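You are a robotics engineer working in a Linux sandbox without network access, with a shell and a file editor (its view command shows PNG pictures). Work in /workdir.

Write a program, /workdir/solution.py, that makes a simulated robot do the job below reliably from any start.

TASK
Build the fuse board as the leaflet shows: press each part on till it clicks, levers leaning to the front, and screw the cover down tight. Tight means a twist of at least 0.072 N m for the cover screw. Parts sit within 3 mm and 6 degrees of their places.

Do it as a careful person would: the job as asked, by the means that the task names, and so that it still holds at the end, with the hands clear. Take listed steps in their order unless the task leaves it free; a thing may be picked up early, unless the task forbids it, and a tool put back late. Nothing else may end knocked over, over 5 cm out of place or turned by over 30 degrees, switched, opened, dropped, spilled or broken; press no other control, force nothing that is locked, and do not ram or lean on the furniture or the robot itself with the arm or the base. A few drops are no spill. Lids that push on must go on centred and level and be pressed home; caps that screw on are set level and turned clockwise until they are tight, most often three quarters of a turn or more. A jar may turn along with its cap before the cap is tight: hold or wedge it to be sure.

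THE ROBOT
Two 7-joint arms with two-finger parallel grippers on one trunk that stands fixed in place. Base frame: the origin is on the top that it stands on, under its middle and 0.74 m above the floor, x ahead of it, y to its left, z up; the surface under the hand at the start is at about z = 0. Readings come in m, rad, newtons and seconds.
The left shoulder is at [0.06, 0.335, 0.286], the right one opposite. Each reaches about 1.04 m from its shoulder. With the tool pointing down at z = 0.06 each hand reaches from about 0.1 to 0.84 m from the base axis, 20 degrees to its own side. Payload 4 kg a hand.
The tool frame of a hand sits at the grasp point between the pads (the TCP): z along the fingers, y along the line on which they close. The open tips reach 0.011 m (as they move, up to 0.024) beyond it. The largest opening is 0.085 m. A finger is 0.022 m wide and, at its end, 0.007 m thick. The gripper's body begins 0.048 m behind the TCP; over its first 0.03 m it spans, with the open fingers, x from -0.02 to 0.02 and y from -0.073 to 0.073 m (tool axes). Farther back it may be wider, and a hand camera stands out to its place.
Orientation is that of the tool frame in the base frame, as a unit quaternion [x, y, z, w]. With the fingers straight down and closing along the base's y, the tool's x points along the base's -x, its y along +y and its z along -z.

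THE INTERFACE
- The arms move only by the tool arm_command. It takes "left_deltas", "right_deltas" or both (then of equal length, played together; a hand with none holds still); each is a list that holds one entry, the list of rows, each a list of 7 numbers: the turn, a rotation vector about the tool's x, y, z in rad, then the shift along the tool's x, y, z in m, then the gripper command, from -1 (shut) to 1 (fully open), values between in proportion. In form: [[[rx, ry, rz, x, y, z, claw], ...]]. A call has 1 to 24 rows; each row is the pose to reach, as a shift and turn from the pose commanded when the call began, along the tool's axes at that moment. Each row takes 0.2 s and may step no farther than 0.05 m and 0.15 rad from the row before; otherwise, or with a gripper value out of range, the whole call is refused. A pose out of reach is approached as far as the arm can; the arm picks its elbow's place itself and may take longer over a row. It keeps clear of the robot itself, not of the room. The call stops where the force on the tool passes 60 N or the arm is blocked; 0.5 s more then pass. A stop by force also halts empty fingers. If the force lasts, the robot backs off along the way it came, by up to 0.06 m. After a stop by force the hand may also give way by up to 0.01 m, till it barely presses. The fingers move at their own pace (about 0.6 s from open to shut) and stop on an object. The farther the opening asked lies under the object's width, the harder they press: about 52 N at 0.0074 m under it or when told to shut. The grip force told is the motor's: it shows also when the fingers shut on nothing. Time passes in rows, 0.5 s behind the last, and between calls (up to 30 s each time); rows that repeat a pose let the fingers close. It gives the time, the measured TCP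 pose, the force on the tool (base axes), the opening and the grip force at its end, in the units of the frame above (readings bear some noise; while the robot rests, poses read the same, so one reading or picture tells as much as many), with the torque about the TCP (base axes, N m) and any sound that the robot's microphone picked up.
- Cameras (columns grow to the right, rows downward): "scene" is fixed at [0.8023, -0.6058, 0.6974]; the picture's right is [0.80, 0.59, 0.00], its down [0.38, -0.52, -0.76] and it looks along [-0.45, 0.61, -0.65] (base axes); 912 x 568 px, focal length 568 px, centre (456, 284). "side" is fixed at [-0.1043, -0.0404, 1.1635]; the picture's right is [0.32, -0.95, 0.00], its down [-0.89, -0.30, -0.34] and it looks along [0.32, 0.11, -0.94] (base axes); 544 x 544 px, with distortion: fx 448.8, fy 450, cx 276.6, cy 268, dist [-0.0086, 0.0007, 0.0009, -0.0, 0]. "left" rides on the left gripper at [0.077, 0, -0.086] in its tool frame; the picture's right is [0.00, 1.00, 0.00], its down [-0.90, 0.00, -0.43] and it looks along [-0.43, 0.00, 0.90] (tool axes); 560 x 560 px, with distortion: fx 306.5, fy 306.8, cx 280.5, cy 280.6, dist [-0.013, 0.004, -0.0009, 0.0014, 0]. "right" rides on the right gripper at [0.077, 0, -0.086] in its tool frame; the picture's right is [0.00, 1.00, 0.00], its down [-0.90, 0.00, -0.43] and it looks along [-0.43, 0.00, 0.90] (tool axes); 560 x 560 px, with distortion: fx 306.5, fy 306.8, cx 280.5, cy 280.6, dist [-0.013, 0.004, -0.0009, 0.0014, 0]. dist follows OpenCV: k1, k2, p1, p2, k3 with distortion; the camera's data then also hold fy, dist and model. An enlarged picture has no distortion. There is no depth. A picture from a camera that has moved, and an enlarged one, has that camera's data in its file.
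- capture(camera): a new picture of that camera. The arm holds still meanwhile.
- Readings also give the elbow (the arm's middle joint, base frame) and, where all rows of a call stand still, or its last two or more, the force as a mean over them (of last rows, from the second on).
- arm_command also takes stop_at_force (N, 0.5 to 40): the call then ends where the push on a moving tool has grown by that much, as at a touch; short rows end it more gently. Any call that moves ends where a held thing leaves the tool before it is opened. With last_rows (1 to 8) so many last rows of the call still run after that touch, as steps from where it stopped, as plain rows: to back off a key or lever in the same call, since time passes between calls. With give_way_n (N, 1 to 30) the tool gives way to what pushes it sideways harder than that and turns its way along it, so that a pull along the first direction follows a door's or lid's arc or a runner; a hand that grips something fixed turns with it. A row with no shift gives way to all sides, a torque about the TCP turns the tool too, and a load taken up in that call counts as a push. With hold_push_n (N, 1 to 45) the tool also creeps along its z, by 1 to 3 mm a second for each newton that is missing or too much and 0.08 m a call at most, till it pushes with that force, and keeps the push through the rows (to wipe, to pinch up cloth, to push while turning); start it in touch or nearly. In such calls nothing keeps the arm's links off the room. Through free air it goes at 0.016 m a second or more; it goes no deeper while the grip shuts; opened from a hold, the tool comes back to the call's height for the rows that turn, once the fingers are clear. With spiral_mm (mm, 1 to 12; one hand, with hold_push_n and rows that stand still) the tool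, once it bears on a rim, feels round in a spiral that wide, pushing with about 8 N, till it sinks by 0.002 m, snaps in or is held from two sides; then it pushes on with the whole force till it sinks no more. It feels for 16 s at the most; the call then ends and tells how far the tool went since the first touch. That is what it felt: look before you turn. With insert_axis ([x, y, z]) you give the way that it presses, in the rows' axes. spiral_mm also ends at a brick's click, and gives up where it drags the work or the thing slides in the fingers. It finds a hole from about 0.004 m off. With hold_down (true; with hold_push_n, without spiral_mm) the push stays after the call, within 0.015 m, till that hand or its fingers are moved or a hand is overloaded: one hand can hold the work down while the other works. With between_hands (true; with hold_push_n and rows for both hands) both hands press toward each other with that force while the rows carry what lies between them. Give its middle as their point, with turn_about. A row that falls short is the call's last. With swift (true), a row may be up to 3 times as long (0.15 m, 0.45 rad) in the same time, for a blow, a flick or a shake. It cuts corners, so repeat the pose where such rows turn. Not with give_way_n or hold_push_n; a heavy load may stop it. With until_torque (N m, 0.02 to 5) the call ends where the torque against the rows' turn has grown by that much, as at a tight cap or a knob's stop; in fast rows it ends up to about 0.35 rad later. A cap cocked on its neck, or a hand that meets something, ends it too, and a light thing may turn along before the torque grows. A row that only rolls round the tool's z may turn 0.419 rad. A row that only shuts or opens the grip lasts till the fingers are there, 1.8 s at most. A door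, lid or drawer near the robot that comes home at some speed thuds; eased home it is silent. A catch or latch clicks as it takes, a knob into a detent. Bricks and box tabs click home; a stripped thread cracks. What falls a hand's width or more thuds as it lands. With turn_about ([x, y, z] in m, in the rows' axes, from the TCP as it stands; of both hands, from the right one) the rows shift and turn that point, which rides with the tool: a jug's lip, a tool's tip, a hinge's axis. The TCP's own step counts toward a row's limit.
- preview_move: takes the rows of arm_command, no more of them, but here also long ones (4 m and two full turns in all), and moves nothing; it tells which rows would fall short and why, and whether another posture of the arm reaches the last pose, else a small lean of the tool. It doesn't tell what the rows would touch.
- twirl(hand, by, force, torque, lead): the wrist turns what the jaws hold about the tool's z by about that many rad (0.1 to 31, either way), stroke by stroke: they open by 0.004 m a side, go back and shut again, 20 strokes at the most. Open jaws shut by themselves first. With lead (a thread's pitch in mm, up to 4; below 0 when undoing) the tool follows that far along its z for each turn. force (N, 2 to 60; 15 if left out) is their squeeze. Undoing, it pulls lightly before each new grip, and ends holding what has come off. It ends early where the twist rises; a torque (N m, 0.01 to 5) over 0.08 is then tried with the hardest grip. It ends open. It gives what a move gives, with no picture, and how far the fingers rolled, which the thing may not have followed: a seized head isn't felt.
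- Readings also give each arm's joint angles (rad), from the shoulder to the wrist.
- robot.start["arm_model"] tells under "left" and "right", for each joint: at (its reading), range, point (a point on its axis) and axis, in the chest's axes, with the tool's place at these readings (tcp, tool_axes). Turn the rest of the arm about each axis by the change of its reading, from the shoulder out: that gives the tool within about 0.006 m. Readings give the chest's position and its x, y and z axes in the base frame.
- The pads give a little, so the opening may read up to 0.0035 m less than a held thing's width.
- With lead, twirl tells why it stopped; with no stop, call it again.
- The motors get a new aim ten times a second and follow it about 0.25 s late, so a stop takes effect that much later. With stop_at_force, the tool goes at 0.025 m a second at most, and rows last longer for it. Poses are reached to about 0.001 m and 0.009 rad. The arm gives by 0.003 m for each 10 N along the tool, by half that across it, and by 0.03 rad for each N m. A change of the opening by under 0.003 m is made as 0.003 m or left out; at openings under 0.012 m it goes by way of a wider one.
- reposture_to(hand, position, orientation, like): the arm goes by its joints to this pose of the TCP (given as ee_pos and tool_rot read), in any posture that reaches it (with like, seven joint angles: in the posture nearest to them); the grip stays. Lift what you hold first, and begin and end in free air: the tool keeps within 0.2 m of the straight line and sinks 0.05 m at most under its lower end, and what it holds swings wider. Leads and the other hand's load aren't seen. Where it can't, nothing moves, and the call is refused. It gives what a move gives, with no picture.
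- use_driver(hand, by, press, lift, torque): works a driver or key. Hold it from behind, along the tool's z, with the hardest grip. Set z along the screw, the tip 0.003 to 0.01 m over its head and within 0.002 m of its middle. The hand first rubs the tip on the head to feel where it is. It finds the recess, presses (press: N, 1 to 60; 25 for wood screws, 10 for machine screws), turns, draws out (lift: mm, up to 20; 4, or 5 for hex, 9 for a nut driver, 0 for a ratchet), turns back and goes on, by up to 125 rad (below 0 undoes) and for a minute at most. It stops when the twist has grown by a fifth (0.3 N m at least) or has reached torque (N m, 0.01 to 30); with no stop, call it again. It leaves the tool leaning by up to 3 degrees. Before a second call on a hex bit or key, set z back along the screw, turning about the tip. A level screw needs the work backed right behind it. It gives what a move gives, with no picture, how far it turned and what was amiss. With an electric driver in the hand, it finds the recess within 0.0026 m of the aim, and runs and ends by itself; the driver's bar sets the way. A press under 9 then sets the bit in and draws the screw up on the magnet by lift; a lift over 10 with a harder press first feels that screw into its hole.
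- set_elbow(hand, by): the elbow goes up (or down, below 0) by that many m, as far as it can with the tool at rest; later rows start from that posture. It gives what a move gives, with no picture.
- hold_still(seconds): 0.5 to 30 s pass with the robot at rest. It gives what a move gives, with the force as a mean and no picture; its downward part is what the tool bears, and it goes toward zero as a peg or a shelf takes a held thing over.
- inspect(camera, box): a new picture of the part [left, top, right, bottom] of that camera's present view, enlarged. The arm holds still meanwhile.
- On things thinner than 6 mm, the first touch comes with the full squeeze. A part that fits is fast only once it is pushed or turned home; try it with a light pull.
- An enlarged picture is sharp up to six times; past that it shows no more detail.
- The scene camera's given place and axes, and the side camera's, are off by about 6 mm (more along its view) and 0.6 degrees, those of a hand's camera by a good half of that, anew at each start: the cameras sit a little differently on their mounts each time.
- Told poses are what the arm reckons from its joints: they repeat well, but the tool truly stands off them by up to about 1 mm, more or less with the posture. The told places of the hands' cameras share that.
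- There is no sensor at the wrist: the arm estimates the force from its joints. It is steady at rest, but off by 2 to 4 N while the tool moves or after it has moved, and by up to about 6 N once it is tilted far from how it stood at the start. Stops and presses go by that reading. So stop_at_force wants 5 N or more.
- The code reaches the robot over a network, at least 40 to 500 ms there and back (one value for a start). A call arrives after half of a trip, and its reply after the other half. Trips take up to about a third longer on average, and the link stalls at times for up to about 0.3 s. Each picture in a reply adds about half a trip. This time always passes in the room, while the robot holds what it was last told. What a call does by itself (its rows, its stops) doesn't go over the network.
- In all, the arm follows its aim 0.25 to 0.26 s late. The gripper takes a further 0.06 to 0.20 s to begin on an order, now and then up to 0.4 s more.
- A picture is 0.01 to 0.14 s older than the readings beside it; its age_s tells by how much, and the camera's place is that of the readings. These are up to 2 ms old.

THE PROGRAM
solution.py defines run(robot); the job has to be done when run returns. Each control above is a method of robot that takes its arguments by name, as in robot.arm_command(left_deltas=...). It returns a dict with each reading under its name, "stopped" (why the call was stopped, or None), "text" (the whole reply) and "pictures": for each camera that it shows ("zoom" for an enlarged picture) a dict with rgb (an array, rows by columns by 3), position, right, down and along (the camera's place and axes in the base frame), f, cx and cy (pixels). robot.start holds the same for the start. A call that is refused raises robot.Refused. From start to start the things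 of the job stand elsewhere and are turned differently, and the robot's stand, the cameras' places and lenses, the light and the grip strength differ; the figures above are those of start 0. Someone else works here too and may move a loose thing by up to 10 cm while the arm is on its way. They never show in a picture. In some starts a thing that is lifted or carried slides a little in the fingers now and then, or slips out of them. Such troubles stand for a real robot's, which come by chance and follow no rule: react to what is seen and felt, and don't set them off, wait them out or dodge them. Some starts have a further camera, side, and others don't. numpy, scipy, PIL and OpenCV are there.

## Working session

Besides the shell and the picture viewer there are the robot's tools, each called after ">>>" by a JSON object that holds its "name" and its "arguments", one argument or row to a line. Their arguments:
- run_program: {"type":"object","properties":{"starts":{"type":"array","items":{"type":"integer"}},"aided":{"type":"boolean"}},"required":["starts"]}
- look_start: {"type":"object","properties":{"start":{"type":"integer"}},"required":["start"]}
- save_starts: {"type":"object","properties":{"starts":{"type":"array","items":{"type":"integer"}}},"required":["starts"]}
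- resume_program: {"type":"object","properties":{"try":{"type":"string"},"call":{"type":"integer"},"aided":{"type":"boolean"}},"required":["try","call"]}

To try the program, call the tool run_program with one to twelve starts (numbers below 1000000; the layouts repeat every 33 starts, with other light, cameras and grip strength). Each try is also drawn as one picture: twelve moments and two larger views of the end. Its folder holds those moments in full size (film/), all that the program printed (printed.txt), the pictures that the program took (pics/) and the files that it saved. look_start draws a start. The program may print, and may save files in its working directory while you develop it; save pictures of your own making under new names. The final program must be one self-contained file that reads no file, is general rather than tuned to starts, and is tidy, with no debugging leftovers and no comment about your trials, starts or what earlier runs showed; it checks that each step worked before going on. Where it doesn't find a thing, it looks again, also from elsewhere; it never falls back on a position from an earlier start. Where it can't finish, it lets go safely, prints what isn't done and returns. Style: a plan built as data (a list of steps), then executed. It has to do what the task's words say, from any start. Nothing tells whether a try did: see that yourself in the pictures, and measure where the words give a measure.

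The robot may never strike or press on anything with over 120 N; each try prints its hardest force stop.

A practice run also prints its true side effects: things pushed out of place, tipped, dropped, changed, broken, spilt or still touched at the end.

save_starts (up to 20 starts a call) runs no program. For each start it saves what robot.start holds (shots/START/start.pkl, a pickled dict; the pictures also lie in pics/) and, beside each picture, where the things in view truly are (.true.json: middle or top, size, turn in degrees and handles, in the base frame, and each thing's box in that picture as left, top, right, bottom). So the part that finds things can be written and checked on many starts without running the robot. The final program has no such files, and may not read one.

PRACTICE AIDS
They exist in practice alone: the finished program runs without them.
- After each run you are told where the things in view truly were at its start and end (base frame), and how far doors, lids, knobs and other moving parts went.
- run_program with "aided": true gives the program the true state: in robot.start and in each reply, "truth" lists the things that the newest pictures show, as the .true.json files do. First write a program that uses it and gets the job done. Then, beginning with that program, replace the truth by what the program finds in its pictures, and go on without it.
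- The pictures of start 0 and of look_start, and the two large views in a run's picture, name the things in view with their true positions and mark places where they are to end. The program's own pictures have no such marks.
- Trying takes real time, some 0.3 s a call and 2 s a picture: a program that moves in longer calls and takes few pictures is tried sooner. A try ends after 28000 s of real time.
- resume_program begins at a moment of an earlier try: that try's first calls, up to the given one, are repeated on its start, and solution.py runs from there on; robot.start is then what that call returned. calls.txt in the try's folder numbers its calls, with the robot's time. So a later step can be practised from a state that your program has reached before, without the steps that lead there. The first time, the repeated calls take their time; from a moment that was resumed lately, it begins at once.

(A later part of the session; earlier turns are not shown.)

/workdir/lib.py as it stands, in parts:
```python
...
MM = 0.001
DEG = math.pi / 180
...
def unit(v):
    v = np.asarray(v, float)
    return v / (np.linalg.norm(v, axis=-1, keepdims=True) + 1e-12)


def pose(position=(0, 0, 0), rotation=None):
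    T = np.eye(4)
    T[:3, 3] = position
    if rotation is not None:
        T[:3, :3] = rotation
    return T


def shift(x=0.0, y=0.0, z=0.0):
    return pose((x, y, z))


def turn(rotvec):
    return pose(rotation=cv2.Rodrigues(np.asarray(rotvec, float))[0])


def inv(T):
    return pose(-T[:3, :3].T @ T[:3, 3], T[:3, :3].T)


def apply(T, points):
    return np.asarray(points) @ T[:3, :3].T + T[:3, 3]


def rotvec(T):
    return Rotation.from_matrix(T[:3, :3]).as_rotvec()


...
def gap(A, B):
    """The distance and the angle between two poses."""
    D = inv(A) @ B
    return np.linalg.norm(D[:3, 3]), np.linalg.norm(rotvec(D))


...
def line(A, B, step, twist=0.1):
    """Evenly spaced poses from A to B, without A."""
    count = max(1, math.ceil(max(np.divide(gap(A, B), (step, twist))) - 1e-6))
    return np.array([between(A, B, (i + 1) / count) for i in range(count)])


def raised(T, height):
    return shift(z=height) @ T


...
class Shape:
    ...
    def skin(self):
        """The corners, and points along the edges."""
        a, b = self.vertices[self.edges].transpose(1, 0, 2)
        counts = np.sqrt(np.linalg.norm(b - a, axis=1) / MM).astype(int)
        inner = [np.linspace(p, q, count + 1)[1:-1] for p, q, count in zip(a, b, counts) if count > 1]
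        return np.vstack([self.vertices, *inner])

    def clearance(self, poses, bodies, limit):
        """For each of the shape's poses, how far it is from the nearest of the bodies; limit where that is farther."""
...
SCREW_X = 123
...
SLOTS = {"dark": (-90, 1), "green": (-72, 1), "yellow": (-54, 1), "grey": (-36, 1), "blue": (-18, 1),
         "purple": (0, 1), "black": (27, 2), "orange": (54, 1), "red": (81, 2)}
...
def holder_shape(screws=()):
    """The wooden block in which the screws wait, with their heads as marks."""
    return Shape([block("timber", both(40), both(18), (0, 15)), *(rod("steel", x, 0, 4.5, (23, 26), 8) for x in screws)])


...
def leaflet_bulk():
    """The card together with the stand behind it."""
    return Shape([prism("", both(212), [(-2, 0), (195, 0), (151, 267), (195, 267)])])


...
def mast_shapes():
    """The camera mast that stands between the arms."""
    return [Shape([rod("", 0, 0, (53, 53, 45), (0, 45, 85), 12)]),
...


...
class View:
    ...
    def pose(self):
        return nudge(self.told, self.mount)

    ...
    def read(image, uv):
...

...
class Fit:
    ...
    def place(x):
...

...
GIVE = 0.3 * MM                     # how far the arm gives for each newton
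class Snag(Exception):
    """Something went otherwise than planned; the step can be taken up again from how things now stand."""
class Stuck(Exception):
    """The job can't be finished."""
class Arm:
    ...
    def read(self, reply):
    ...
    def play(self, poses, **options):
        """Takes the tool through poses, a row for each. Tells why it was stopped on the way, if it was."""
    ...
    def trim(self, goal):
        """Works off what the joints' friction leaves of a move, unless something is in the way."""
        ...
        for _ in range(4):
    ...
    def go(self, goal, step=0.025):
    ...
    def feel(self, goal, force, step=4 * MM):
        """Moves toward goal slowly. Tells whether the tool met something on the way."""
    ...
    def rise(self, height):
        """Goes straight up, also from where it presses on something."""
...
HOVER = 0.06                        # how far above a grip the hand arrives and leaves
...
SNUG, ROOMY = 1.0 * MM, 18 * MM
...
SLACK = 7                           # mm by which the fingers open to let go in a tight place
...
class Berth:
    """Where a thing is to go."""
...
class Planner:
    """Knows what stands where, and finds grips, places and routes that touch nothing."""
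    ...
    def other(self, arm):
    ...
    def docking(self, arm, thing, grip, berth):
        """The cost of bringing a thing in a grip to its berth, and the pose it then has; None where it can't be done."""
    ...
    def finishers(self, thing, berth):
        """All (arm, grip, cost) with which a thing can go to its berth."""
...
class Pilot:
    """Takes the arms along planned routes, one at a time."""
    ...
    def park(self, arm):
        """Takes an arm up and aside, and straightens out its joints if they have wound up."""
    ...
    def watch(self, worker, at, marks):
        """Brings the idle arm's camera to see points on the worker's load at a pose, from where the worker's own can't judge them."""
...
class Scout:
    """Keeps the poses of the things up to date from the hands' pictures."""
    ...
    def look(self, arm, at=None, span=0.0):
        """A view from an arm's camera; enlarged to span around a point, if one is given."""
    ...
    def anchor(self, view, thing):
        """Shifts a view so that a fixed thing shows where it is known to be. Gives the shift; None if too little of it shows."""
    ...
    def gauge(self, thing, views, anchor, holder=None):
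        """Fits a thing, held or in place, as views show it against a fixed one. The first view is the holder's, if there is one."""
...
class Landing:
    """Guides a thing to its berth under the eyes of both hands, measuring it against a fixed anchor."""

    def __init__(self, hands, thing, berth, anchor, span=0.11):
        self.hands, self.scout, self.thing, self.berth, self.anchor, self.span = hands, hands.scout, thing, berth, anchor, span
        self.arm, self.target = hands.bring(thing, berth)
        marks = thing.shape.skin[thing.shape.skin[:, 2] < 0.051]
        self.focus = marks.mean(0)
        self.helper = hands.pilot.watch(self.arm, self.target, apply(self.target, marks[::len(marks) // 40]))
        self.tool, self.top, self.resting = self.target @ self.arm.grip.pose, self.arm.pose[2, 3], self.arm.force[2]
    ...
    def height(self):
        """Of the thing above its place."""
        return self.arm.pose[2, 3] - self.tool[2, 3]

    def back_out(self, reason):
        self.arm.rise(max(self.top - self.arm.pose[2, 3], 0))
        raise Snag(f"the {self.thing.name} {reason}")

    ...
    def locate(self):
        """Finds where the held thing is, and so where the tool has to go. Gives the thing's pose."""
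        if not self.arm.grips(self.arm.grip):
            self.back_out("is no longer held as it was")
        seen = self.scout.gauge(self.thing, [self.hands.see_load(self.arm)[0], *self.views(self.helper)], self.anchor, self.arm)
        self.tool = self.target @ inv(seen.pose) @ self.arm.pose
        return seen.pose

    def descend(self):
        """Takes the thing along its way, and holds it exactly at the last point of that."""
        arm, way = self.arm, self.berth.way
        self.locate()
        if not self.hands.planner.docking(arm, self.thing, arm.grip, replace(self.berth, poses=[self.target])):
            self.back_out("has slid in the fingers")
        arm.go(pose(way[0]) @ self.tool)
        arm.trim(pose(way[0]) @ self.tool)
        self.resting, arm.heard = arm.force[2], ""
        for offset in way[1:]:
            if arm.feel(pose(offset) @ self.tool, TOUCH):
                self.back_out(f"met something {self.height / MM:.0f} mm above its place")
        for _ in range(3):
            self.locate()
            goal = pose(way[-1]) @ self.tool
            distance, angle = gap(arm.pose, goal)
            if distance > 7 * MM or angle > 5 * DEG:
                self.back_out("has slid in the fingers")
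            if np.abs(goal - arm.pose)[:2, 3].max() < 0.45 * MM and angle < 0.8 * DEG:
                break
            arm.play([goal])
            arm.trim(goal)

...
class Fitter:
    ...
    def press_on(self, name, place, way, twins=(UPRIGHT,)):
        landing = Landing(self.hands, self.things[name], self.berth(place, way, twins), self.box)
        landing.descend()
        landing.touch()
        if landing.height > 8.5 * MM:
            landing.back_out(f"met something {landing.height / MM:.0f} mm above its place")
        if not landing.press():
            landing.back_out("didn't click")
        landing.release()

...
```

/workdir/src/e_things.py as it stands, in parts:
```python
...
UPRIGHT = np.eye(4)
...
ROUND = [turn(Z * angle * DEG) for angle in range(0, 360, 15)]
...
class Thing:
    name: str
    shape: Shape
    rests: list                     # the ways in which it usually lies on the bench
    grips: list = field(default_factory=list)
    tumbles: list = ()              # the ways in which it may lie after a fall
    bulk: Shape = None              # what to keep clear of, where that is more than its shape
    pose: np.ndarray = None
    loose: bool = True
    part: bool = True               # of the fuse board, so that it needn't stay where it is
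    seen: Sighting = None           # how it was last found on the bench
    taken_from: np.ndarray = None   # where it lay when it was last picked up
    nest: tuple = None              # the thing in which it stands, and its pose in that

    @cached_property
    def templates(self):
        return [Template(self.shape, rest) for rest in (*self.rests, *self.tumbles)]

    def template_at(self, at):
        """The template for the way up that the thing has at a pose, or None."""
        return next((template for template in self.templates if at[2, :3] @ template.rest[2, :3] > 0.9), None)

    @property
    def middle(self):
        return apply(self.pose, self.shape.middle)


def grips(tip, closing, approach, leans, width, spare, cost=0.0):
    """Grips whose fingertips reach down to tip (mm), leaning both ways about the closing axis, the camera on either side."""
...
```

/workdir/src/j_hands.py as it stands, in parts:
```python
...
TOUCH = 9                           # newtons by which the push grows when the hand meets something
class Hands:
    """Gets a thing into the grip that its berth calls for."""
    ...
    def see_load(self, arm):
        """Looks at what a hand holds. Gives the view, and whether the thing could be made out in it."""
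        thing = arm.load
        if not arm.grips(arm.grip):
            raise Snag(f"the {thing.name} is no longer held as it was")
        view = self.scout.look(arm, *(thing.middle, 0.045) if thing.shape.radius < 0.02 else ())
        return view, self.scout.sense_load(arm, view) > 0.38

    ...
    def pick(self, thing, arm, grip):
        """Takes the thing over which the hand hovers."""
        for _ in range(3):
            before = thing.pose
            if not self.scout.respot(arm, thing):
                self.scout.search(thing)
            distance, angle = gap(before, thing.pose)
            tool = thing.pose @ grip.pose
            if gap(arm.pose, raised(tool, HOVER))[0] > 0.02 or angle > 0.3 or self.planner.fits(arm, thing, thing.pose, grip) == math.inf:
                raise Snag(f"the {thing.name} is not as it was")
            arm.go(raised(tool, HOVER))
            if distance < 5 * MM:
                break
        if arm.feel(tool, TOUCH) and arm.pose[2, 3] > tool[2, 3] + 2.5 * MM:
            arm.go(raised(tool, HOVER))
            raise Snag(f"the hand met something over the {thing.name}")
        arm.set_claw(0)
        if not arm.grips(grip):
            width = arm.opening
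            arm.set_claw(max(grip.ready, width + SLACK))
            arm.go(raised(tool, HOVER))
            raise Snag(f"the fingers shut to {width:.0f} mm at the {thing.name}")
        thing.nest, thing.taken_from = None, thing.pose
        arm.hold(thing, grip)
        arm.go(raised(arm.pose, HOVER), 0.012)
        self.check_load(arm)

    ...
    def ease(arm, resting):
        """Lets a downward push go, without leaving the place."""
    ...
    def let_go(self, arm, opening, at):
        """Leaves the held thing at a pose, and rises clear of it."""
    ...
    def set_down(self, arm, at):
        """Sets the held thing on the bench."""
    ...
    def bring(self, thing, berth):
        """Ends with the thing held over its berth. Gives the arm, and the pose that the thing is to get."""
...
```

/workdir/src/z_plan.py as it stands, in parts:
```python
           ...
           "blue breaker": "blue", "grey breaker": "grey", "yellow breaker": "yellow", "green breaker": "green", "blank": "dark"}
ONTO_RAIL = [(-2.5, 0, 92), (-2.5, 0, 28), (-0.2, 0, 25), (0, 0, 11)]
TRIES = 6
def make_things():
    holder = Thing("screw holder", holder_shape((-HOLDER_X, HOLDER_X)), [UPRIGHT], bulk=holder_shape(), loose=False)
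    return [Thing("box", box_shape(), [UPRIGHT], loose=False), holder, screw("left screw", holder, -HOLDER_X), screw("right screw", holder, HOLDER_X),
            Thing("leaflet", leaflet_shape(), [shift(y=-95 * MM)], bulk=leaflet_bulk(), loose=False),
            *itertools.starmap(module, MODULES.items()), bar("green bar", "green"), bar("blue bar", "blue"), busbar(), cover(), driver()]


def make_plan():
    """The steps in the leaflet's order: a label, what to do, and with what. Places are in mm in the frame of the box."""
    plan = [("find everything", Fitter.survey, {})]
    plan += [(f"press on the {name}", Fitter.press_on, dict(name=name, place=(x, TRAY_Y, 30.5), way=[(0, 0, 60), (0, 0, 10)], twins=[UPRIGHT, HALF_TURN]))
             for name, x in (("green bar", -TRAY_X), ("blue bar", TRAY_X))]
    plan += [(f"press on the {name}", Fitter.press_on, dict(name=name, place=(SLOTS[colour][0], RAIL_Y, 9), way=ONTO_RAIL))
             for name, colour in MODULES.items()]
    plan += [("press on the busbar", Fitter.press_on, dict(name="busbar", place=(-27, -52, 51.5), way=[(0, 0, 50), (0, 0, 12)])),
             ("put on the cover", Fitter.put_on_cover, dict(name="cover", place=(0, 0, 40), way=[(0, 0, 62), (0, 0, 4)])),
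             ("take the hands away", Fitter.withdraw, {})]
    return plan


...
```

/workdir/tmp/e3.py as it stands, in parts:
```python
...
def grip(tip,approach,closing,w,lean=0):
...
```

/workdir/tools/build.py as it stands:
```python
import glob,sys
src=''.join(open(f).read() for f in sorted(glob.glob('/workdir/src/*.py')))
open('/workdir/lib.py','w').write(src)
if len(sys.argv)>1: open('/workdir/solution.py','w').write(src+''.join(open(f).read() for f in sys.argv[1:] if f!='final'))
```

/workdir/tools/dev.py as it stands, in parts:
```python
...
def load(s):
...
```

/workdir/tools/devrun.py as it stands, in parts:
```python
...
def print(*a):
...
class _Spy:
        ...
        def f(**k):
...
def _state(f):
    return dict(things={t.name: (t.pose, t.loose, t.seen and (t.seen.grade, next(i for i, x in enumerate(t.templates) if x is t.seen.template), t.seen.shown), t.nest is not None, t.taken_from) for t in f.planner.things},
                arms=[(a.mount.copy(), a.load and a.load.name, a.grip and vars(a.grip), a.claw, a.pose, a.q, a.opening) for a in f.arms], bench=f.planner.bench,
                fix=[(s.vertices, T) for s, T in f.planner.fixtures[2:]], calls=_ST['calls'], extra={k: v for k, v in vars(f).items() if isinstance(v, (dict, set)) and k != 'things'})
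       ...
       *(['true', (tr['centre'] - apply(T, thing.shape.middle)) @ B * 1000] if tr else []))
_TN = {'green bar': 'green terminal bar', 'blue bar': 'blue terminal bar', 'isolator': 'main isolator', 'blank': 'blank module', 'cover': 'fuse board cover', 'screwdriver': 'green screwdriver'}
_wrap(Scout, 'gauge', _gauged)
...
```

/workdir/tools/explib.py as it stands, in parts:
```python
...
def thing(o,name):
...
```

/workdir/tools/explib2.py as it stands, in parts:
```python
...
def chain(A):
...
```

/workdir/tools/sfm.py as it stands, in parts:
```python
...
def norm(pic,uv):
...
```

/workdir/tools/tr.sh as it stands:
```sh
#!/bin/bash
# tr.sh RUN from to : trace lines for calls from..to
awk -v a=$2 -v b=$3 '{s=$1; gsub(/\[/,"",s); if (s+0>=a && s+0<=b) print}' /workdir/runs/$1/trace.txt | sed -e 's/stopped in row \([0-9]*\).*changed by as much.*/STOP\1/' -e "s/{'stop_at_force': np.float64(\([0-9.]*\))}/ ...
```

```bash
cd /workdir; cat tmp/x1.py; cat > tmp/x2.py <<'EOF'
def experiment(f, robot):
    r=robot; B=f.box.pose; a=f.arms[1]; a.claw=0; P0=a.pose.copy(); down=P0[:3,:3].T@(0,0,-1.)
    def tr(o,name='main isolator'):
        t=[t for t in o.get('truth') or [] if t['name']==name]
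        return (apply(inv(B),t[0]['centre'])*1000).round(1) if t else None
    def step(d):
        o=r.arm_command(right_deltas=[[[0,0,0,*(down*d),-1]]]); a.read(o)
        c=r.capture(camera='left')
        _bi.print(((a.pose-P0)[:3,3]@B[:3,:3]*1000).round(1),(rotvec(a.pose@inv(P0))@B[:3,:3]/DEG).round(1),'F',(a.force@B[:3,:3]).round(0),tr(c),o.get('heard') or '')
    for i in range(13): step(.0025)
    for i in range(4): step(-.006)
EOF
echo "dict(exp=1,resume=('025_start0',3))" > tmp/cfg.txt; python tools/build.py tools/devrun.py tmp/x2.py; sed -n 160,168p runs/025_start0/calls.txt
```

```text
def experiment(f, robot):
    a = f.arms[1]; np.set_printoptions(precision=2)
    def raw(rows, **k):
        P = a.pose.copy(); R = P[:3, :3]
        a.read(robot.arm_command(right_deltas=[[[0, 0, 0, *(R.T @ np.array(r) * MM), -1] for r in rows]], **k))
        print(rows[-1], k, '->', (a.pose[:3, 3] - P[:3, 3]) / MM - rows[-1], 'rot', rotvec(a.pose @ inv(P)) * 1000)
    for d in ([0, 0, 0], [.3, 0, 0], [.3, 0, 0], [.3, 0, 0], [-.3, 0, 0], [-.3, 0, 0], [-1, 0, 0], [0, .5, 0], [0, .5, 0], [0, .5, 0], [0, -.5, 0], [0, -.5, 0], [0, -1, 0], [0, 0, 0]): raw([d])
    for k in range(4): raw([[0, 0, -4], [0, 0, -8]], stop_at_force=9)
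    raw([[0, .5, 0]]); raw([[0, 0, -4], [0, 0, -8]], stop_at_force=9)
    raw([[0, -.5, 0]]); raw([[0, 0, -4], [0, 0, -8]], stop_at_force=9)
    for k in range(2): raw([[0, 0, 10], [0, 0, 20]])
    raw([[0, 0, -10], [0, 0, -20]]); raw([[0, 0, 0]] * 8)
160 370.0 s arm_command
161 371.1 s arm_command
162 372.7 s arm_command
163 372.9 s capture
164 373.8 s inspect
165 376.8 s arm_command
166 379.2 s arm_command
167 383.2 s arm_command
168 384.7 s arm_command
```

>>> {"name": "resume_program", "arguments": {
  "try": "025_start0",
  "call": 164,
  "aided": true
}}

```text
start 0: the program ran to its end; ended at 399 s after 34 calls; force stops 0; side effects: cu main is still touched; picture: runs/026_start0/film.png
truly, at the start (base frame, m): fuse board cover middle [0.384, 0.505, 0.025], turned 88.0 degrees; blank module middle [0.442, -0.008, 0.036], turned -65.0 degrees; green breaker middle [0.142, -0.018, 0.041], turned -115.0 degrees; yellow breaker middle [0.206, -0.271, 0.041], turned -95.0 degrees; grey breaker middle [0.24, -0.212, 0.041], turned -66.0 degrees; blue breaker middle [0.255, -0.07, 0.041], turned -110.0 degrees; purple breaker middle [0.279, -0.138, 0.041], turned -84.0 degrees; earth leakage trip middle [0.479, -0.109, 0.018], turned -103.0 degrees; surge module middle [0.431, -0.243, 0.037], turned -104.0 degrees; main isolator middle [0.451, -0.336, 0.018], turned -152.0 degrees; busbar middle [0.157, 0.599, 0.01], turned -113.0 degrees; green terminal bar middle [0.267, -0.368, 0.008], turned -2.0 degrees; blue terminal bar middle [0.016, -0.146, 0.008], turned -44.0 degrees; cover screw middle [0.225, 0.442, 0.016], turned -90.0 degrees; cover screw middle [0.225, 0.398, 0.016], turned -90.0 degrees; green screwdriver middle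 [0.478, 0.198, 0.015], turned -91.0 degrees
truly, at the end (base frame, m): fuse board cover middle [0.384, 0.505, 0.025], turned 88.0 degrees; blank module middle [0.442, -0.008, 0.036], turned -65.0 degrees; green breaker middle [0.142, -0.018, 0.041], turned -115.0 degrees; yellow breaker middle [0.206, -0.271, 0.041], turned -95.0 degrees; grey breaker middle [0.24, -0.212, 0.041], turned -66.0 degrees; blue breaker middle [0.255, -0.07, 0.041], turned -110.0 degrees; purple breaker middle [0.279, -0.138, 0.041], turned -84.0 degrees; earth leakage trip middle [0.479, -0.109, 0.018], turned -103.0 degrees; surge module middle [0.431, -0.243, 0.037], turned -104.0 degrees; main isolator middle [0.306, 0.106, 0.05], turned -90.0 degrees; busbar middle [0.157, 0.599, 0.01], turned -113.0 degrees; green terminal bar middle [0.381, 0.243, 0.043], turned 90.0 degrees; blue terminal bar middle [0.381, 0.127, 0.043], turned 91.0 degrees; cover screw middle [0.225, 0.442, 0.016], turned -90.0 degrees; cover screw middle [0.225, 0.398, 0.016], turned -90.0 degrees; green screwdriver middle [0.478, 0.198, 0.015], turned -91.0 degrees
[ 0.  -0.2 -1.5] [ 0.1  0.1 -0. ] F [-0. -1. -1.] [ 81.4 -10.4  56. ] 
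[ 0.1 -0.2 -2.3] [0.1 0.1 0.1] F [ 0. -1.  4.] [ 81.4 -10.4  55. ] 
[-0.1 -0.3 -2.9] [0.  0.2 0.2] F [-0. -1.  8.] [ 81.4 -10.4  55. ] 
[-0.2 -0.3 -3.2] [0.  0.2 0.2] F [ 0. -1. 13.] [ 81.4 -10.4  54. ] 
[-0.3 -0.2 -3.6] [0.1 0.3 0.1] F [ 1. -1. 17.] [ 81.4 -10.4  54. ] 
[-0.5 -0.4 -4.7] [0.3 0.2 0.1] F [ 3. -1. 23.] [ 81.4 -10.4  53. ] 
[-0.7 -0.5 -5.2] [0.2 0.3 0.1] F [ 4. -2. 26.] [ 81.4 -10.4  52. ] 
[-1.1 -0.  -8.5] [0.3 0.6 0.1] F [ 3. -3. 26.] [ 80.4 -10.4  50. ] snap
[-1.1 -0.  -8.6] [0.4 0.9 0. ] F [ 6. -3. 30.] [ 80.4 -10.4  50. ] 
[-1.1 -0.1 -8.7] [0.5 1.1 0.1] F [ 8. -3. 36.] [ 80.4 -10.4  50. ] 
[-1.1 -0.1 -8.8] [0.6 1.2 0.3] F [ 8. -4. 36.] [ 80.4 -10.4  50. ] 
[-1.2 -0.1 -8.9] [0.7 1.4 0.3] F [10. -5. 43.] [ 80.4 -10.4  50. ] 
[-1.2 -0.3 -9.2] [0.7 1.4 0.3] F [12. -5. 48.] [ 80.4 -10.4  50. ] 
[-1.5 -0.3 -9.3] [0.7 1.4 0.3] F [ 8. -4. 35.] [ 80.4 -10.4  50. ] 
[-2.1 -0.2 -9. ] [0.6 1.  0.3] F [ 4. -3. 21.] [ 79.4 -10.4  50. ] 
[-2.4 -0.2 -8.9] [0.6 0.8 0.3] F [ 1. -2.  7.] [ 79.4 -10.4  50. ] 
[-2.6  0.1 -8.9] [0.5 0.6 0.3] F [-3.  2. -5.] [79.4 -9.4 50. ]
```

```bash
cd /workdir; cat > src/k_fitter.py <<'EOF'


# ---------------------------------------------------------------- the steps of the job

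PUSHES = (30, 40, 52)               # newtons, tried in turn till a part clicks
TWIST = 0.16                        # N m to which the screws are done up
SEATED = 2.4 * MM, 4 * DEG          # how far from its place a part may be seen to sit
HEAD = np.array([0, 0, 20 * MM])    # the top of a screw
PROBES = np.array([(0, 0), (0, 0), (1, 0), (-1, 0), (0, 1), (0, -1)]) * 0.7 * MM


class Landing:
    """Guides a thing to its berth under the eyes of both hands, measuring it against a fixed anchor."""

    def __init__(self, hands, thing, berth, anchor, span=0.11):
        self.hands, self.scout, self.thing, self.berth, self.anchor, self.span = hands, hands.scout, thing, berth, anchor, span
        self.arm, self.target = hands.bring(thing, berth)
        marks = thing.shape.skin[thing.shape.skin[:, 2] < 0.051]
        self.focus = marks.mean(0)
        self.helper = hands.pilot.watch(self.arm, self.target, apply(self.target, marks[::len(marks) // 40]))
        self.tool, self.top, self.resting = self.target @ self.arm.grip.pose, self.arm.pose[2, 3], self.arm.force[2]

    @property
    def height(self):
        """Of the thing above its place."""
        return self.arm.pose[2, 3] - self.tool[2, 3]

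    def back_out(self, reason):
        self.arm.rise(max(self.top - self.arm.pose[2, 3], 0))
        raise Snag(f"the {self.thing.name} {reason}")

    def views(self, *arms):
        here, there = apply(self.thing.pose, self.focus), apply(self.target, self.focus)
        return [self.scout.look(arm, (here + there) / 2, self.span + np.linalg.norm(here - there) / 2) for arm in arms if arm]

    def locate(self):
        """Finds where the held thing is, and so where the tool has to go. Gives the thing's pose."""
        if not self.arm.grips(self.arm.grip):
            self.back_out("is no longer held as it was")
        seen = self.scout.gauge(self.thing, [self.hands.see_load(self.arm)[0], *self.views(self.helper)], self.anchor, self.arm)
        self.tool = self.target @ inv(seen.pose) @ self.arm.pose
        return seen.pose

    def descend(self):
        """Takes the thing along its way, and holds it exactly at the last point of that."""
        arm, way = self.arm, self.berth.way
        self.locate()
        if not self.hands.planner.docking(arm, self.thing, arm.grip, replace(self.berth, poses=[self.target])):
            self.back_out("has slid in the fingers")
        arm.go(pose(way[0]) @ self.tool)
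        arm.trim(pose(way[0]) @ self.tool)
        self.resting, arm.heard = arm.force[2], ""
        for offset in way[1:]:
            if arm.feel(pose(offset) @ self.tool, TOUCH):
                self.back_out(f"met something {self.height / MM:.0f} mm above its place")
        self.align()

    def align(self, aside=(0, 0)):
        """Holds the thing at the last point of its way, or a little aside from that."""
        arm = self.arm
        for _ in range(3):
            self.locate()
            goal = shift(*aside) @ pose(self.berth.way[-1]) @ self.tool
            distance, angle = gap(arm.pose, goal)
            if distance > 7 * MM or angle > 5 * DEG:
                self.back_out("has slid in the fingers")
            if np.abs(goal - arm.pose)[:2, 3].max() < 0.45 * MM and angle < 0.8 * DEG:
                break
            arm.play([goal])
            arm.trim(goal)

    def realign(self, aside=(0, 0)):
        self.arm.rise(self.berth.way[-1][2] - self.height)
        self.align(aside)

    def push(self, force):
        """Goes straight down till the push has grown to force, and lets the push go again."""
        arm = self.arm
        rows = line(arm.pose, raised(arm.pose, -self.height - 2 * force * GIVE), 2.5 * MM if force > TOUCH else 1.5 * MM)
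        arm.play(rows, **({"stop_at_force": force} if force <= 40 else {}))
        self.hands.ease(arm, self.resting)

    def release(self):
        """Lets go, and finds how the thing then sits."""
        self.hands.let_go(self.arm, self.arm.grip.width + SLACK, self.target)
        self.thing.loose, self.thing.seen = False, None
        seen = self.scout.gauge(self.thing, self.views(self.arm, self.helper), self.anchor)
        self.thing.pose = seen.pose
        return seen


class Fitter:
    def __init__(self, robot, things):
        self.things = {thing.name: thing for thing in things}
        self.arms, self.box = [Arm(robot, "left"), Arm(robot, "right")], self.things["box"]
        self.planner = Planner(self.arms, self.box, things, [(shape, np.eye(4)) for shape in mast_shapes()])
        self.pilot = Pilot(self.planner)
        self.scout = Scout(self.planner, self.pilot)
        self.hands = Hands(self.planner, self.pilot, self.scout)

    def berth(self, place, way, twins=(UPRIGHT,), lean=17 * DEG, frame=None):
        """A berth from a place and a way in, given in mm in the frame of the box or in another one."""
        frame = self.box.pose if frame is None else frame
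        return Berth([frame @ pose(np.multiply(place, MM)) @ twin for twin in twins], np.multiply(way, MM) @ self.box.pose[:3, :3].T, lean)

    def beside(self, thing, place):
        """The place of a module, moved left as far as its neighbour needs."""
        places = np.subtract(place, np.outer(np.arange(0, 2.1, 0.4), X))
        fitted = [(other.shape, other.pose) for other in self.things.values() if other.part and not other.loose and other is not self.box]
        rooms = thing.shape.clearance(self.box.pose @ np.array([pose(each * MM) for each in places]), fitted, SNUG)
        return places[np.argmax(np.minimum(rooms, -0.3 * MM))]

    def survey(self):
        self.scout.survey()

    def press_on(self, name, place, way, twins=(UPRIGHT,)):
        landing = Landing(self.hands, self.things[name], self.berth(place, way, twins), self.box)
        landing.descend()
        for force in PUSHES:
            landing.push(force)
            if "snap" in landing.arm.heard:
                break
            landing.realign()
        else:
            landing.back_out("didn't click")
        landing.release()

    def press_on_rail(self, name, place, way):
        self.press_on(name, self.beside(self.things[name], place), way)

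    def put_on_cover(self, name, place, way):
        landing = Landing(self.hands, self.things[name], self.berth(place, way, lean=35 * DEG), self.box, span=0.19)
        landing.descend()
        landing.push(TOUCH)
        landing.release()

    def set_screw(self, name, place, way):
        cover = self.things["cover"]
        landing = Landing(self.hands, self.things[name], self.berth(place, way, ROUND, 47 * DEG, cover.pose), cover, span=0.045)
        landing.descend()
        for probe in PROBES[1:]:
            landing.push(5)
            if landing.height < 2.5 * MM:
                break
            landing.realign(probe)
        else:
            landing.back_out("doesn't go into its hole")
        landing.release()

    def over_head(self, screw, driver, way):
        """The most upright berth in which an arm can hold the driver's tip to a screw."""
        head = apply(screw.pose, HEAD)
        for lean in (0, 3, 6, 9):
            poses = [pose(head) @ turn(unit(np.cross(Z, arm.chain.shoulder - head)) * lean * DEG) @ spun
                     for arm in self.arms[:2 if lean else 1] for spun in ROUND]
            if self.planner.finishers(driver, berth := Berth(poses, np.multiply(way, MM), 15 * DEG, let_go=False)):
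                return berth
        raise Stuck(f"the {screw.name} is out of the screwdriver's reach")

    def tighten(self, name, way):
        screw, driver = self.things[name], self.things["screwdriver"]
        landing = Landing(self.hands, driver, self.over_head(screw, driver, way), self.things["cover"], span=0.05)
        landing.descend()
        self.pilot.park(self.planner.other(landing.arm))
        raise Stuck("ready")

    def put_back(self, name):
        tool = self.things[name]
        self.hands.set_down(*self.hands.bring(tool, Berth([tool.home], np.array([HOVER * Z]), 50 * DEG)))

    def withdraw(self):
        for arm in self.arms:
            self.pilot.park(arm)
EOF
python - <<'EOF'
p='/workdir/src/z_plan.py'; s=open(p).read()
s=s.replace("[(-2.5, 0, 92), (-2.5, 0, 28), (-0.2, 0, 25), (0, 0, 11)]","[(-5, 0, 92), (-5, 0, 30), (-0.2, 0, 25), (0, 0, 11)]")
s=s.replace('''Fitter.press_on, dict(name=name, place=(SLOTS''','''Fitter.press_on_rail, dict(name=name, place=(SLOTS''')
s=s.replace('''way=[(0, 0, 62), (0, 0, 4)])),
             ("take the hands away", Fitter.withdraw, {})]
    return plan''','''way=[(0, 0, 62), (0, 0, 4)]))]
    plan += [(f"set the {name} in its hole", Fitter.set_screw, dict(name=name, place=(x, 0, 24), way=[(0, 0, 40), (0, 0, 15.5)]))
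             for name, x in SCREWS.items()]
    plan += [(f"tighten the {name}", Fitter.tighten, dict(name=name, way=[(0, 0, 40), (0, 0, 6)])) for name in SCREWS]
    return plan + [("put the screwdriver back", Fitter.put_back, dict(name="screwdriver")), ("take the hands away", Fitter.withdraw, {})]''')
s=s.replace('''ONTO_RAIL =''','''SCREWS = {"left screw": -SCREW_X, "right screw": SCREW_X}
ONTO_RAIL =''')
s=s.replace('''bulk=holder_shape(), loose=False)''','''bulk=holder_shape(), loose=False, part=False)''').replace('''bulk=leaflet_bulk(), loose=False)''','''bulk=leaflet_bulk(), loose=False, part=False)''')
open(p,'w').write(s)
p='/workdir/src/e_things.py'; s=open(p).read()
s=s.replace("    taken_from: np.ndarray = None   # where it lay when it was last picked up","    home: np.ndarray = None         # where it lay when it was first picked up")
open(p,'w').write(s)
p='/workdir/src/j_hands.py'; s=open(p).read()
s=s.replace("        thing.nest, thing.taken_from = None, thing.pose\n","        thing.nest, thing.home = None, thing.pose if thing.home is None else thing.home\n")
open(p,'w').write(s)
p='/workdir/tools/devrun.py'; s=open(p).read()
s=s.replace("t.taken_from","t.home")
s=s.replace("'screwdriver': 'green screwdriver'}","'screwdriver': 'green screwdriver'}")
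open(p,'w').write(s)
EOF
echo "dict(resume=('025_start0',3))" > tmp/cfg.txt; python tools/build.py tools/devrun.py; python -c "
import pickle;print(pickle.load(open('runs/025_start0/state3.pkl','rb'))['calls'])"; sed -n 133,137p runs/025_start0/calls.txt; head -3 runs/025_start0/calls.txt
```

```text
135
133 309.7 s arm_command
134 310.1 s inspect
135 310.5 s inspect
136 319.1 s arm_command
137 322.6 s arm_command
1 2.3 s arm_command
2 4.3 s arm_command
3 7.4 s arm_command
```

>>> {"name": "resume_program", "arguments": {
  "try": "025_start0",
  "call": 135,
  "aided": true
}}

```text
start 0: the program ran to its end; ended at 1304 s after 516 calls; force stops 0; side effects: cu screw1 is still touched; picture: runs/027_start0/film.png
truly, at the start (base frame, m): fuse board cover middle [0.384, 0.505, 0.025], turned 88.0 degrees; blank module middle [0.442, -0.008, 0.036], turned -65.0 degrees; green breaker middle [0.142, -0.018, 0.041], turned -115.0 degrees; yellow breaker middle [0.206, -0.271, 0.041], turned -95.0 degrees; grey breaker middle [0.24, -0.212, 0.041], turned -66.0 degrees; blue breaker middle [0.255, -0.07, 0.041], turned -110.0 degrees; purple breaker middle [0.279, -0.138, 0.041], turned -84.0 degrees; earth leakage trip middle [0.479, -0.109, 0.018], turned -103.0 degrees; surge module middle [0.431, -0.243, 0.037], turned -104.0 degrees; main isolator middle [0.451, -0.336, 0.018], turned -152.0 degrees; busbar middle [0.157, 0.599, 0.01], turned -113.0 degrees; green terminal bar middle [0.267, -0.368, 0.008], turned -2.0 degrees; blue terminal bar middle [0.016, -0.146, 0.008], turned -44.0 degrees; cover screw middle [0.225, 0.442, 0.016], turned -90.0 degrees; cover screw middle [0.225, 0.398, 0.016], turned -90.0 degrees; green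 screwdriver middle [0.478, 0.198, 0.015], turned -91.0 degrees
truly, at the end (base frame, m): fuse board cover middle [0.315, 0.186, 0.065], turned -90.0 degrees; blank module middle [0.306, 0.276, 0.045], turned -90.0 degrees; green breaker middle [0.306, 0.257, 0.05], turned -90.0 degrees; yellow breaker middle [0.306, 0.239, 0.05], turned -90.0 degrees; grey breaker middle [0.306, 0.221, 0.05], turned -90.0 degrees; blue breaker middle [0.306, 0.203, 0.05], turned -90.0 degrees; purple breaker middle [0.306, 0.185, 0.05], turned -90.0 degrees; earth leakage trip middle [0.305, 0.159, 0.05], turned -90.0 degrees; surge module middle [0.306, 0.131, 0.046], turned -90.0 degrees; main isolator middle [0.305, 0.105, 0.05], turned -90.0 degrees; busbar middle [0.263, 0.212, 0.061], turned -90.0 degrees; green terminal bar middle [0.381, 0.243, 0.043], turned 90.0 degrees; blue terminal bar middle [0.381, 0.127, 0.043], turned 91.0 degrees; cover screw middle [0.225, 0.442, 0.016], turned -90.0 degrees; cover screw middle [0.634, -0.451, 0.508], turned 169.0 degrees
STUCK there is no place to set the left screw down
```

```bash
cd /workdir; python tools/summ.py 027 -v; grep -n "STEP" runs/027_start0/trace.txt | tail -4; W=200 tools/tr.sh 027_start0 570 660
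```

```text
027_start0 3@208:seat 0.89 [-1.4 0.2 0.7] [ 0.1 -0.3 -0.3] T [-1.6 -0.4 0. ] | 4@239:seat 0.82 [1.2 0.6 0.4] [-0. -1.2 -0. ] T [ 0.6 0.6 -0.2] | 5@250:the earth leakage trip can't be made out in the hand | 5@303:seat 0.78 [-0.7 0.1 0.3] [-0.2 -0.3 -0.2] T [-0.8 -0.4 0. ] | 6@349:seat 0.83 [1.2 0.6 0.2] [ 0. -1.4 0. ] T [0.6 0.5 0. ] | 7@385:seat 0.81 [1.2 0.4 0.2] [ 0.1 -0.6 -0. ] T [0.6 0.5 0. ] | 8@418:seat 0.76 [0.1 0.5 0.3] [ 0.2 -0. -0.3] T [0.4 0.5 0. ] | 9@460:seat 0.76 [-0.1 0.8 0. ] [-0. 0.3 -0.3] T [0.4 0.5 0. ] | 10@515:seat 0.84 [-0.1 0.5 0.2] [-0.1 -0.7 -0.1] T [-0.6 0.4 0. ] | 11@545:seat 0.84 [ 0.4 0.6 -0.1] [ 0.1 -1.1 0. ] T [-0.2 0.4 -0. ] | 12@610:seat 0.83 [ 0.2 -0.3 0.5] [-0.7 0.2 -0.2] T [ 0.4 -0.4 -0. ] | 13@638:seat 0.89 [-0.5 -0. -0.1] [ 0.1 -0. 0.3] T [-0.6 -0.5 0. ] | 14@651:STUCK there is no place to set the left screw down | cpu 172 wall 1175 mem 261
522:[515 1013s] ## STEP 11 press on the blank
563:[545 1066s] ## STEP 12 press on the busbar
652:[610 1196s] ## STEP 13 put on the cover
691:[638 1255s] ## STEP 14 set the left screw in its hole
[570 1125s] r mv 10 [439.4 -193.7 260.7] F [0.1 -1.1 -0.3] op 19.6 g 0.1 q [0.3 0.2 -0.2 1.9 0.2 1. -1. ]
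[571 1127s] r mv 7 [330. -40.5 96.5] F [-0.6 -1.9 -0.6] op 19.6 g 0.0 q [0.6 0.5 -0.2 2. 0.2 0.7 -1.5]
[571 1127s] approach 0.2s ('right', 10, 0.0, 0)
[572 1127s] look right 120
[572 1127s] find 0.4s busbar:0.53@[325.9 -50.6 9.5]
[573 1129s] r mv 1 [331.4 -42.1 95.5] F [0.3 1. -0.1] op 19.6 g 0.0
[574 1133s] r mv 16 saf9 [330.4 -41.8 35.2] F [-0.5 0.4 -1.5] op 19.6 g 0.0
[575 1134s] r mv 2 [330.5 -41.8 35.5] F [-0.2 -0.3 -1. ] op 9.9 g 52.1
[576 1136s] r mv 5 [330.6 -41.8 95.2] F [-0.6 -1. -2.9] op 9.9 g 51.5
[577 1136s] look right 121
[577 1136s] in hand 0.3s busbar support 0.73 [-0.3 -1. 0.2] [-0.3 0.4 -0.1]
[578 1141s] r mv 15 [276.7 137. 165.6] F [-0.4 -1.3 -2.9] op 9.9 g 51.8 q [0.8 0.7 -0.6 1.5 0.4 1.1 -0.5]
[579 1143s] r mv 8 [252.2 212.2 136.9] F [-1.9 -0.2 -1.6] op 9.9 g 51.9 q [0.9 0.9 -0.7 1.3 0.6 1.2 -0. ]
[580 1143s] look right 122
[580 1143s] in hand 0.3s busbar support 0.73 [1.7 -0.1 0.2] [-0.1 0.2 -0.2]
[580 1143s] route 1.5s NONE
[580 1143s] route 1.5s NONE
[580 1143s] route 2.5s NONE
[580 1143s] route 2.6s NONE
[581 1156s] l mv 11 [490.4 345.7 337. ] F [-1.5 -1.7 1.7] op 85.1 g 0.0 q [-0.6 0.5 -0.6 1.3 -0.1 1.6 1.2]
[582 1159s] l mv 9 [396.3 271.1 193.9] F [-1.6 -0.9 0.4] op 85.1 g 0.2 q [-0.4 0.8 -0.7 1.5 0.2 1.6 1.6]
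[582 1159s] helper ('left', array([0.1, -0.6, -0.8]))
[583 1159s] look right 123
[583 1159s] in hand 0.3s busbar support 0.72 [1.6 -0.1 0.3] [-0.1 0.2 -0.2]
[584 1159s] look left 124
[584 1159s] gauge 0.68 [0.3 -1.7 50.4] [-0.9 0.7 -0.1] anch [-1.2 -0. -0.1] [1.1 -0.7 1.1] true [0.4 -1.4 50. ]
[585 1162s] r mv 1 [252.9 213. 136.8] F [-0.7 -1.4 -1.8] op 9.9 g 52.0
[586 1163s] r mv 1 [253.5 212.2 135.9] F [-0.7 1. -1.9] op 9.9 g 51.8
[587 1164s] r mv 1 [253.7 213.9 136.5] F [-1. -1.6 -3. ] op 9.9 g 52.0
[588 1165s] r mv 1 [253.3 212.4 137.3] F [0.4 -1.4 -1.3] op 9.9 g 51.9
[589 1166s] r mv 1 [253.3 212.3 135.8] F [0.2 -0.5 -2.2] op 9.9 g 51.8
[590 1168s] r mv 10 saf9 [253.2 212.9 98.4] F [1.3 -0.1 -0.5] op 9.9 g 51.6
[591 1168s] look right 125
[591 1168s] in hand 0.3s busbar support 0.71 [1.5 -0.2 0.6] [-0.8 -0.6 -0.4]
[592 1168s] look left 126
[592 1168s] gauge 0.71 [0.1 0.2 11.6] [0.2 -0.1 0.3] anch [-1.3 0.1 -0.1] [1. -0.6 1.1] true [0.4 0.6 12. ]
[593 1174s] r mv 12 saf30 [252.9 213.2 88.3] F [-1.6 -2.9 3.6] op 9.9 g 51.5 STOP12
[594 1175s] r mv 1 [253. 213.2 88.3] F [-2.2 -2. 2.1] op 9.9 g 51.7
[595 1176s] r mv 1 [253.1 213.2 88.4] F [-2.7 -1.7 0.2] op 9.9 g 51.9
[596 1177s] r mv 1 [253.6 213. 99.7] F [0.7 -3. -2.5] op 9.9 g 52.1
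[597 1177s] look right 127
[597 1177s] in hand 0.3s busbar support 0.73 [1.5 -0.2 0.6] [-0.8 -0.2 -0.1]
[598 1177s] look left 128
[598 1177s] gauge 0.70 [-0.1 0.3 13.1] [0. 0.2 0.2] anch [-1.2 -0.2 0.1] [1.1 -0.7 1. ] true [0.4 0.6 13. ]
[599 1183s] r mv 15 saf40 [253. 213.4 87.3] F [0.8 -4.4 -0.1] op 9.9 g 51.4 STOP15
[600 1184s] r mv 1 [253.3 213.5 97.7] F [1.6 -0.4 -1.6] op 9.9 g 51.9
[601 1184s] look right 129
[601 1184s] in hand 0.3s busbar support 0.73 [1.9 -0.3 1.3] [-0.6 -0.2 -0.3]
[602 1184s] look left 130
[602 1184s] gauge 0.71 [-0.4 0.4 12.2] [0.4 0.2 0.2] anch [-1.2 -0. 0. ] [1.1 -0.6 1.1] true [-0.6 0.6 12. ]
[603 1190s] r mv 18 [252.8 214.1 84.7] F [-5.1 -21. 51.5] op 9.9 g 52.2 q [0.9 0.9 -0.7 1.3 0.6 1.1 -0.1] heard: snap
[604 1191s] r mv 2 [252.8 213.6 84.5] F [-1.6 -11.3 26.3] op 9.9 g 51.2
[605 1192s] r mv 1 [252.9 213.6 84.6] F [-1.6 -5.1 11.7] op 9.9 g 51.5
[606 1193s] r mv 1 [253. 213.6 84.7] F [-0.9 -2.2 5. ] op 9.9 g 52.2
[607 1195s] r mv 2 [253.2 213.7 84.8] F [1.3 0. -0.4] op 16.7 g 0.1
[608 1196s] r mv 4 [253.2 214. 142.6] F [0.4 -0.3 -2.1] op 16.7 g 0.1
[609 1196s] look right 131
[610 1196s] look left 132
[610 1196s] ## seat 0.83 [0.2 -0.3 0.5] [-0.7 0.2 -0.2] anch [-1.3 0.2 0.3] [1.1 -0.6 1.1] true [0.4 -0.4 -0. ]
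[610 1196s] ## STEP 13 put on the cover
[611 1202s] r mv 11 [445. -133.6 350.1] F [0.3 -0.2 0.9] op 16.7 g 0.1 q [0.1 0.1 -0.5 1.7 0.2 1. 0. ]
[612 1205s] r mv 11 [621.6 -448.7 535.7] F [-1.5 1.7 -1.2] op 16.7 g 0.0 q [-0.3 0.3 -0.1 1. 0.1 1.3 -0. ]
[613 1208s] l mv 11 [408.1 341.6 141. ] F [-1.5 -2.1 -0.4] op 74.4 g 0.0 q [-0.3 0.6 -0.3 1.7 0. 1.3 0.6]
[614 1211s] l mv 11 [407.9 443.2 117.7] F [-0.4 -2.1 0.1] op 74.4 g 0.0 q [-0.3 0.5 0.1 1.9 -0.1 0.9 -0.3]
[615 1213s] l mv 7 [393.1 505.5 119.4] F [-0.1 -2.1 0.2] op 74.4 g 0.0 q [-0.2 0.4 0.3 2. -0.2 0.7 -0.8]
[615 1213s] approach 0.2s ('left', 56, 0.0, 0)
[616 1213s] look left 133
[616 1213s] find 0.2s cover:0.76@[383.6 505. 25. ]
[617 1215s] l mv 1 [394.6 504.5 118.5] F [-0.8 -0.9 -0.6] op 74.4 g 0.1
[618 1218s] l mv 15 saf9 [393.5 504.2 58.9] F [-1.3 -1.8 1.8] op 74.4 g 0.0
[619 1220s] l mv 2 [393.7 504.2 59.2] F [0.2 -2. 1.5] op 55.7 g 51.3
[620 1222s] l mv 5 [393.1 504. 120.1] F [-1. -1.2 -5.8] op 55.7 g 51.6
[621 1222s] look left 134
[621 1222s] in hand 0.5s cover support 0.80 [-0.2 0.6 -1.2] [0. -0. 0.1]
[622 1227s] l mv 14 [352.6 358.6 189.9] F [-0.6 -0.3 -3.9] op 55.7 g 51.7 q [-0.1 0.1 0.1 2.1 -0. 0.9 0. ]
[623 1230s] l mv 11 [311. 211.9 190. ] F [-0.1 -0.7 -4.7] op 55.7 g 51.0 q [0.2 0.1 -0.3 2.2 0. 0.9 0.8]
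[624 1232s] l mv 5 [305.4 185.7 162.9] F [-0.9 -1.4 -4.4] op 55.7 g 51.7
[625 1232s] look left 135
[625 1232s] in hand 0.6s cover support 0.76 [-0.7 0.6 -0.5] [0.3 0.1 0.1]
[626 1237s] r mv 11 [506. -110. 327.1] F [0.9 0.9 -0.2] op 85.1 g 0.2 q [-0.2 0.4 -0.6 1.4 -0.3 1.2 0.9]
[627 1239s] r mv 8 [432.1 107.2 194.4] F [2. -0.5 -1.5] op 85.1 g 0.0 q [0.3 1.1 -0.7 0.9 -0.1 1.5 1.2]
[627 1239s] helper ('right', array([-0.3, -0.6, -0.8]))
[628 1239s] look left 136
[628 1239s] in hand 0.5s cover support 0.82 [1.8 0.5 -0.8] [0.3 0.1 0.1]
[629 1239s] look right 137
[629 1239s] gauge 0.76 [-1.8 0.1 63.1] [-0.3 -0.2 0.1] anch [-0. -0.1 0. ] [-0.5 -0. -0. ] true [-1.6 0.5 63. ]
[630 1243s] l mv 1 [305.2 183.7 161.9] F [-0.7 -0.9 -4. ] op 55.7 g 51.1
[631 1247s] l mv 15 saf9 [304.7 183.7 103.2] F [-0.1 -1.6 -3.1] op 55.7 g 51.2
[632 1247s] look left 138
[632 1247s] in hand 0.5s cover support 0.84 [1.5 0.6 -0.6] [0.2 0. 0.1]
[633 1247s] look right 139
[633 1247s] gauge 0.78 [0.1 0.2 4.4] [0.3 0.2 0.1] anch [-0.6 0.3 -0.1] [-0.3 -0.3 -0. ] true [-0.6 -0.5 4. ]
[634 1251s] l mv 7 saf9 [304.7 183.8 98.7] F [-0.5 -2. -1.7] op 55.7 g 52.0 STOP7
[635 1253s] l mv 2 [305.2 183.8 98.5] F [-1.4 -1. -0.1] op 63.1 g 0.0
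[636 1255s] l mv 4 [304.3 184.1 158.7] F [-0.9 -0.7 -0.4] op 63.1 g 0.1
[637 1255s] look left 140
[638 1255s] look right 141
[638 1255s] ## seat 0.89 [-0.5 -0. -0.1] [0.1 -0. 0.3] anch None [-0.9 -0.3 0.2] true [-0.6 -0.5 0. ]
[638 1255s] ## STEP 14 set the left screw in its hole
[639 1278s] l mv 12 [560.3 396. 458.8] F [-1.1 -1. 0.5] op 63.1 g 0.0 q [-0.2 0.1 0. 1.4 -0.1 1.2 0.4]
[640 1279s] l mv 4 [623.3 448.2 535.2] F [-0.8 -0.5 0.3] op 63.1 g 0.1
[641 1282s] r mv 10 [225.4 396.2 106.1] F [1.3 -0.2 -1.3] op 21.6 g 0.1 q [1.2 1.1 -0.2 0.8 0.1 1. 0.2]
[641 1282s] approach 0.8s ('right', 9, 0.09, 15)
[642 1282s] look right 142
[643 1282s] look right 143
[644 1285s] r mv 1 [225.6 395.9 105.4] F [0.1 1. -0.7] op 21.6 g 0.0
[645 1289s] r mv 15 saf9 [225.9 395. 46.2] F [1.8 0.8 2.1] op 21.6 g 0.1
[646 1290s] r mv 2 [226. 395.3 46.3] F [0.5 0.5 0.6] op 8.8 g 52.6
[647 1292s] r mv 5 [226.1 395.2 106.8] F [2.6 -1.4 -1.5] op 8.8 g 51.4
[648 1292s] look right 144
[648 1292s] in hand 0.1s left screw support 0.83 [-0.5 0.4 1.8] [-0.4 5.3 -0.2]
[648 1292s] route 2.1s NONE
[649 1298s] r mv 10 [385.8 56.9 277.4] F [2. 2.1 -2.3] op 8.8 g 52.2 q [0.9 0.2 0. 1.8 0.1 0.8 -0.1]
[650 1302s] r mv 10 [542.7 -278.7 449. ] F [-1.5 1.1 -1.1] op 8.8 g 51.8 q [0.5 0. 0.4 1.5 0. 1.1 0. ]
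[651 1304s] r mv 6 [622.6 -448.9 535.8] F [0.6 -0.1 0.4] op 8.8 g 51.8
[651 1304s] route 1.5s NONE
[651 1304s] route 1.4s NONE
[651 1304s] route 1.4s NONE
[651 1304s] route 1.4s NONE
[651 1304s] route 1.3s NONE
[651 1304s] route 1.3s NONE
[651 1304s] route 1.4s NONE
[651 1304s] route 2.6s NONE
[651 1304s] route 2.7s NONE
[651 1304s] ## STUCK there is no place to set the left screw down
[651 1304s] ## cpu 172 wall 1175 mem 261
```

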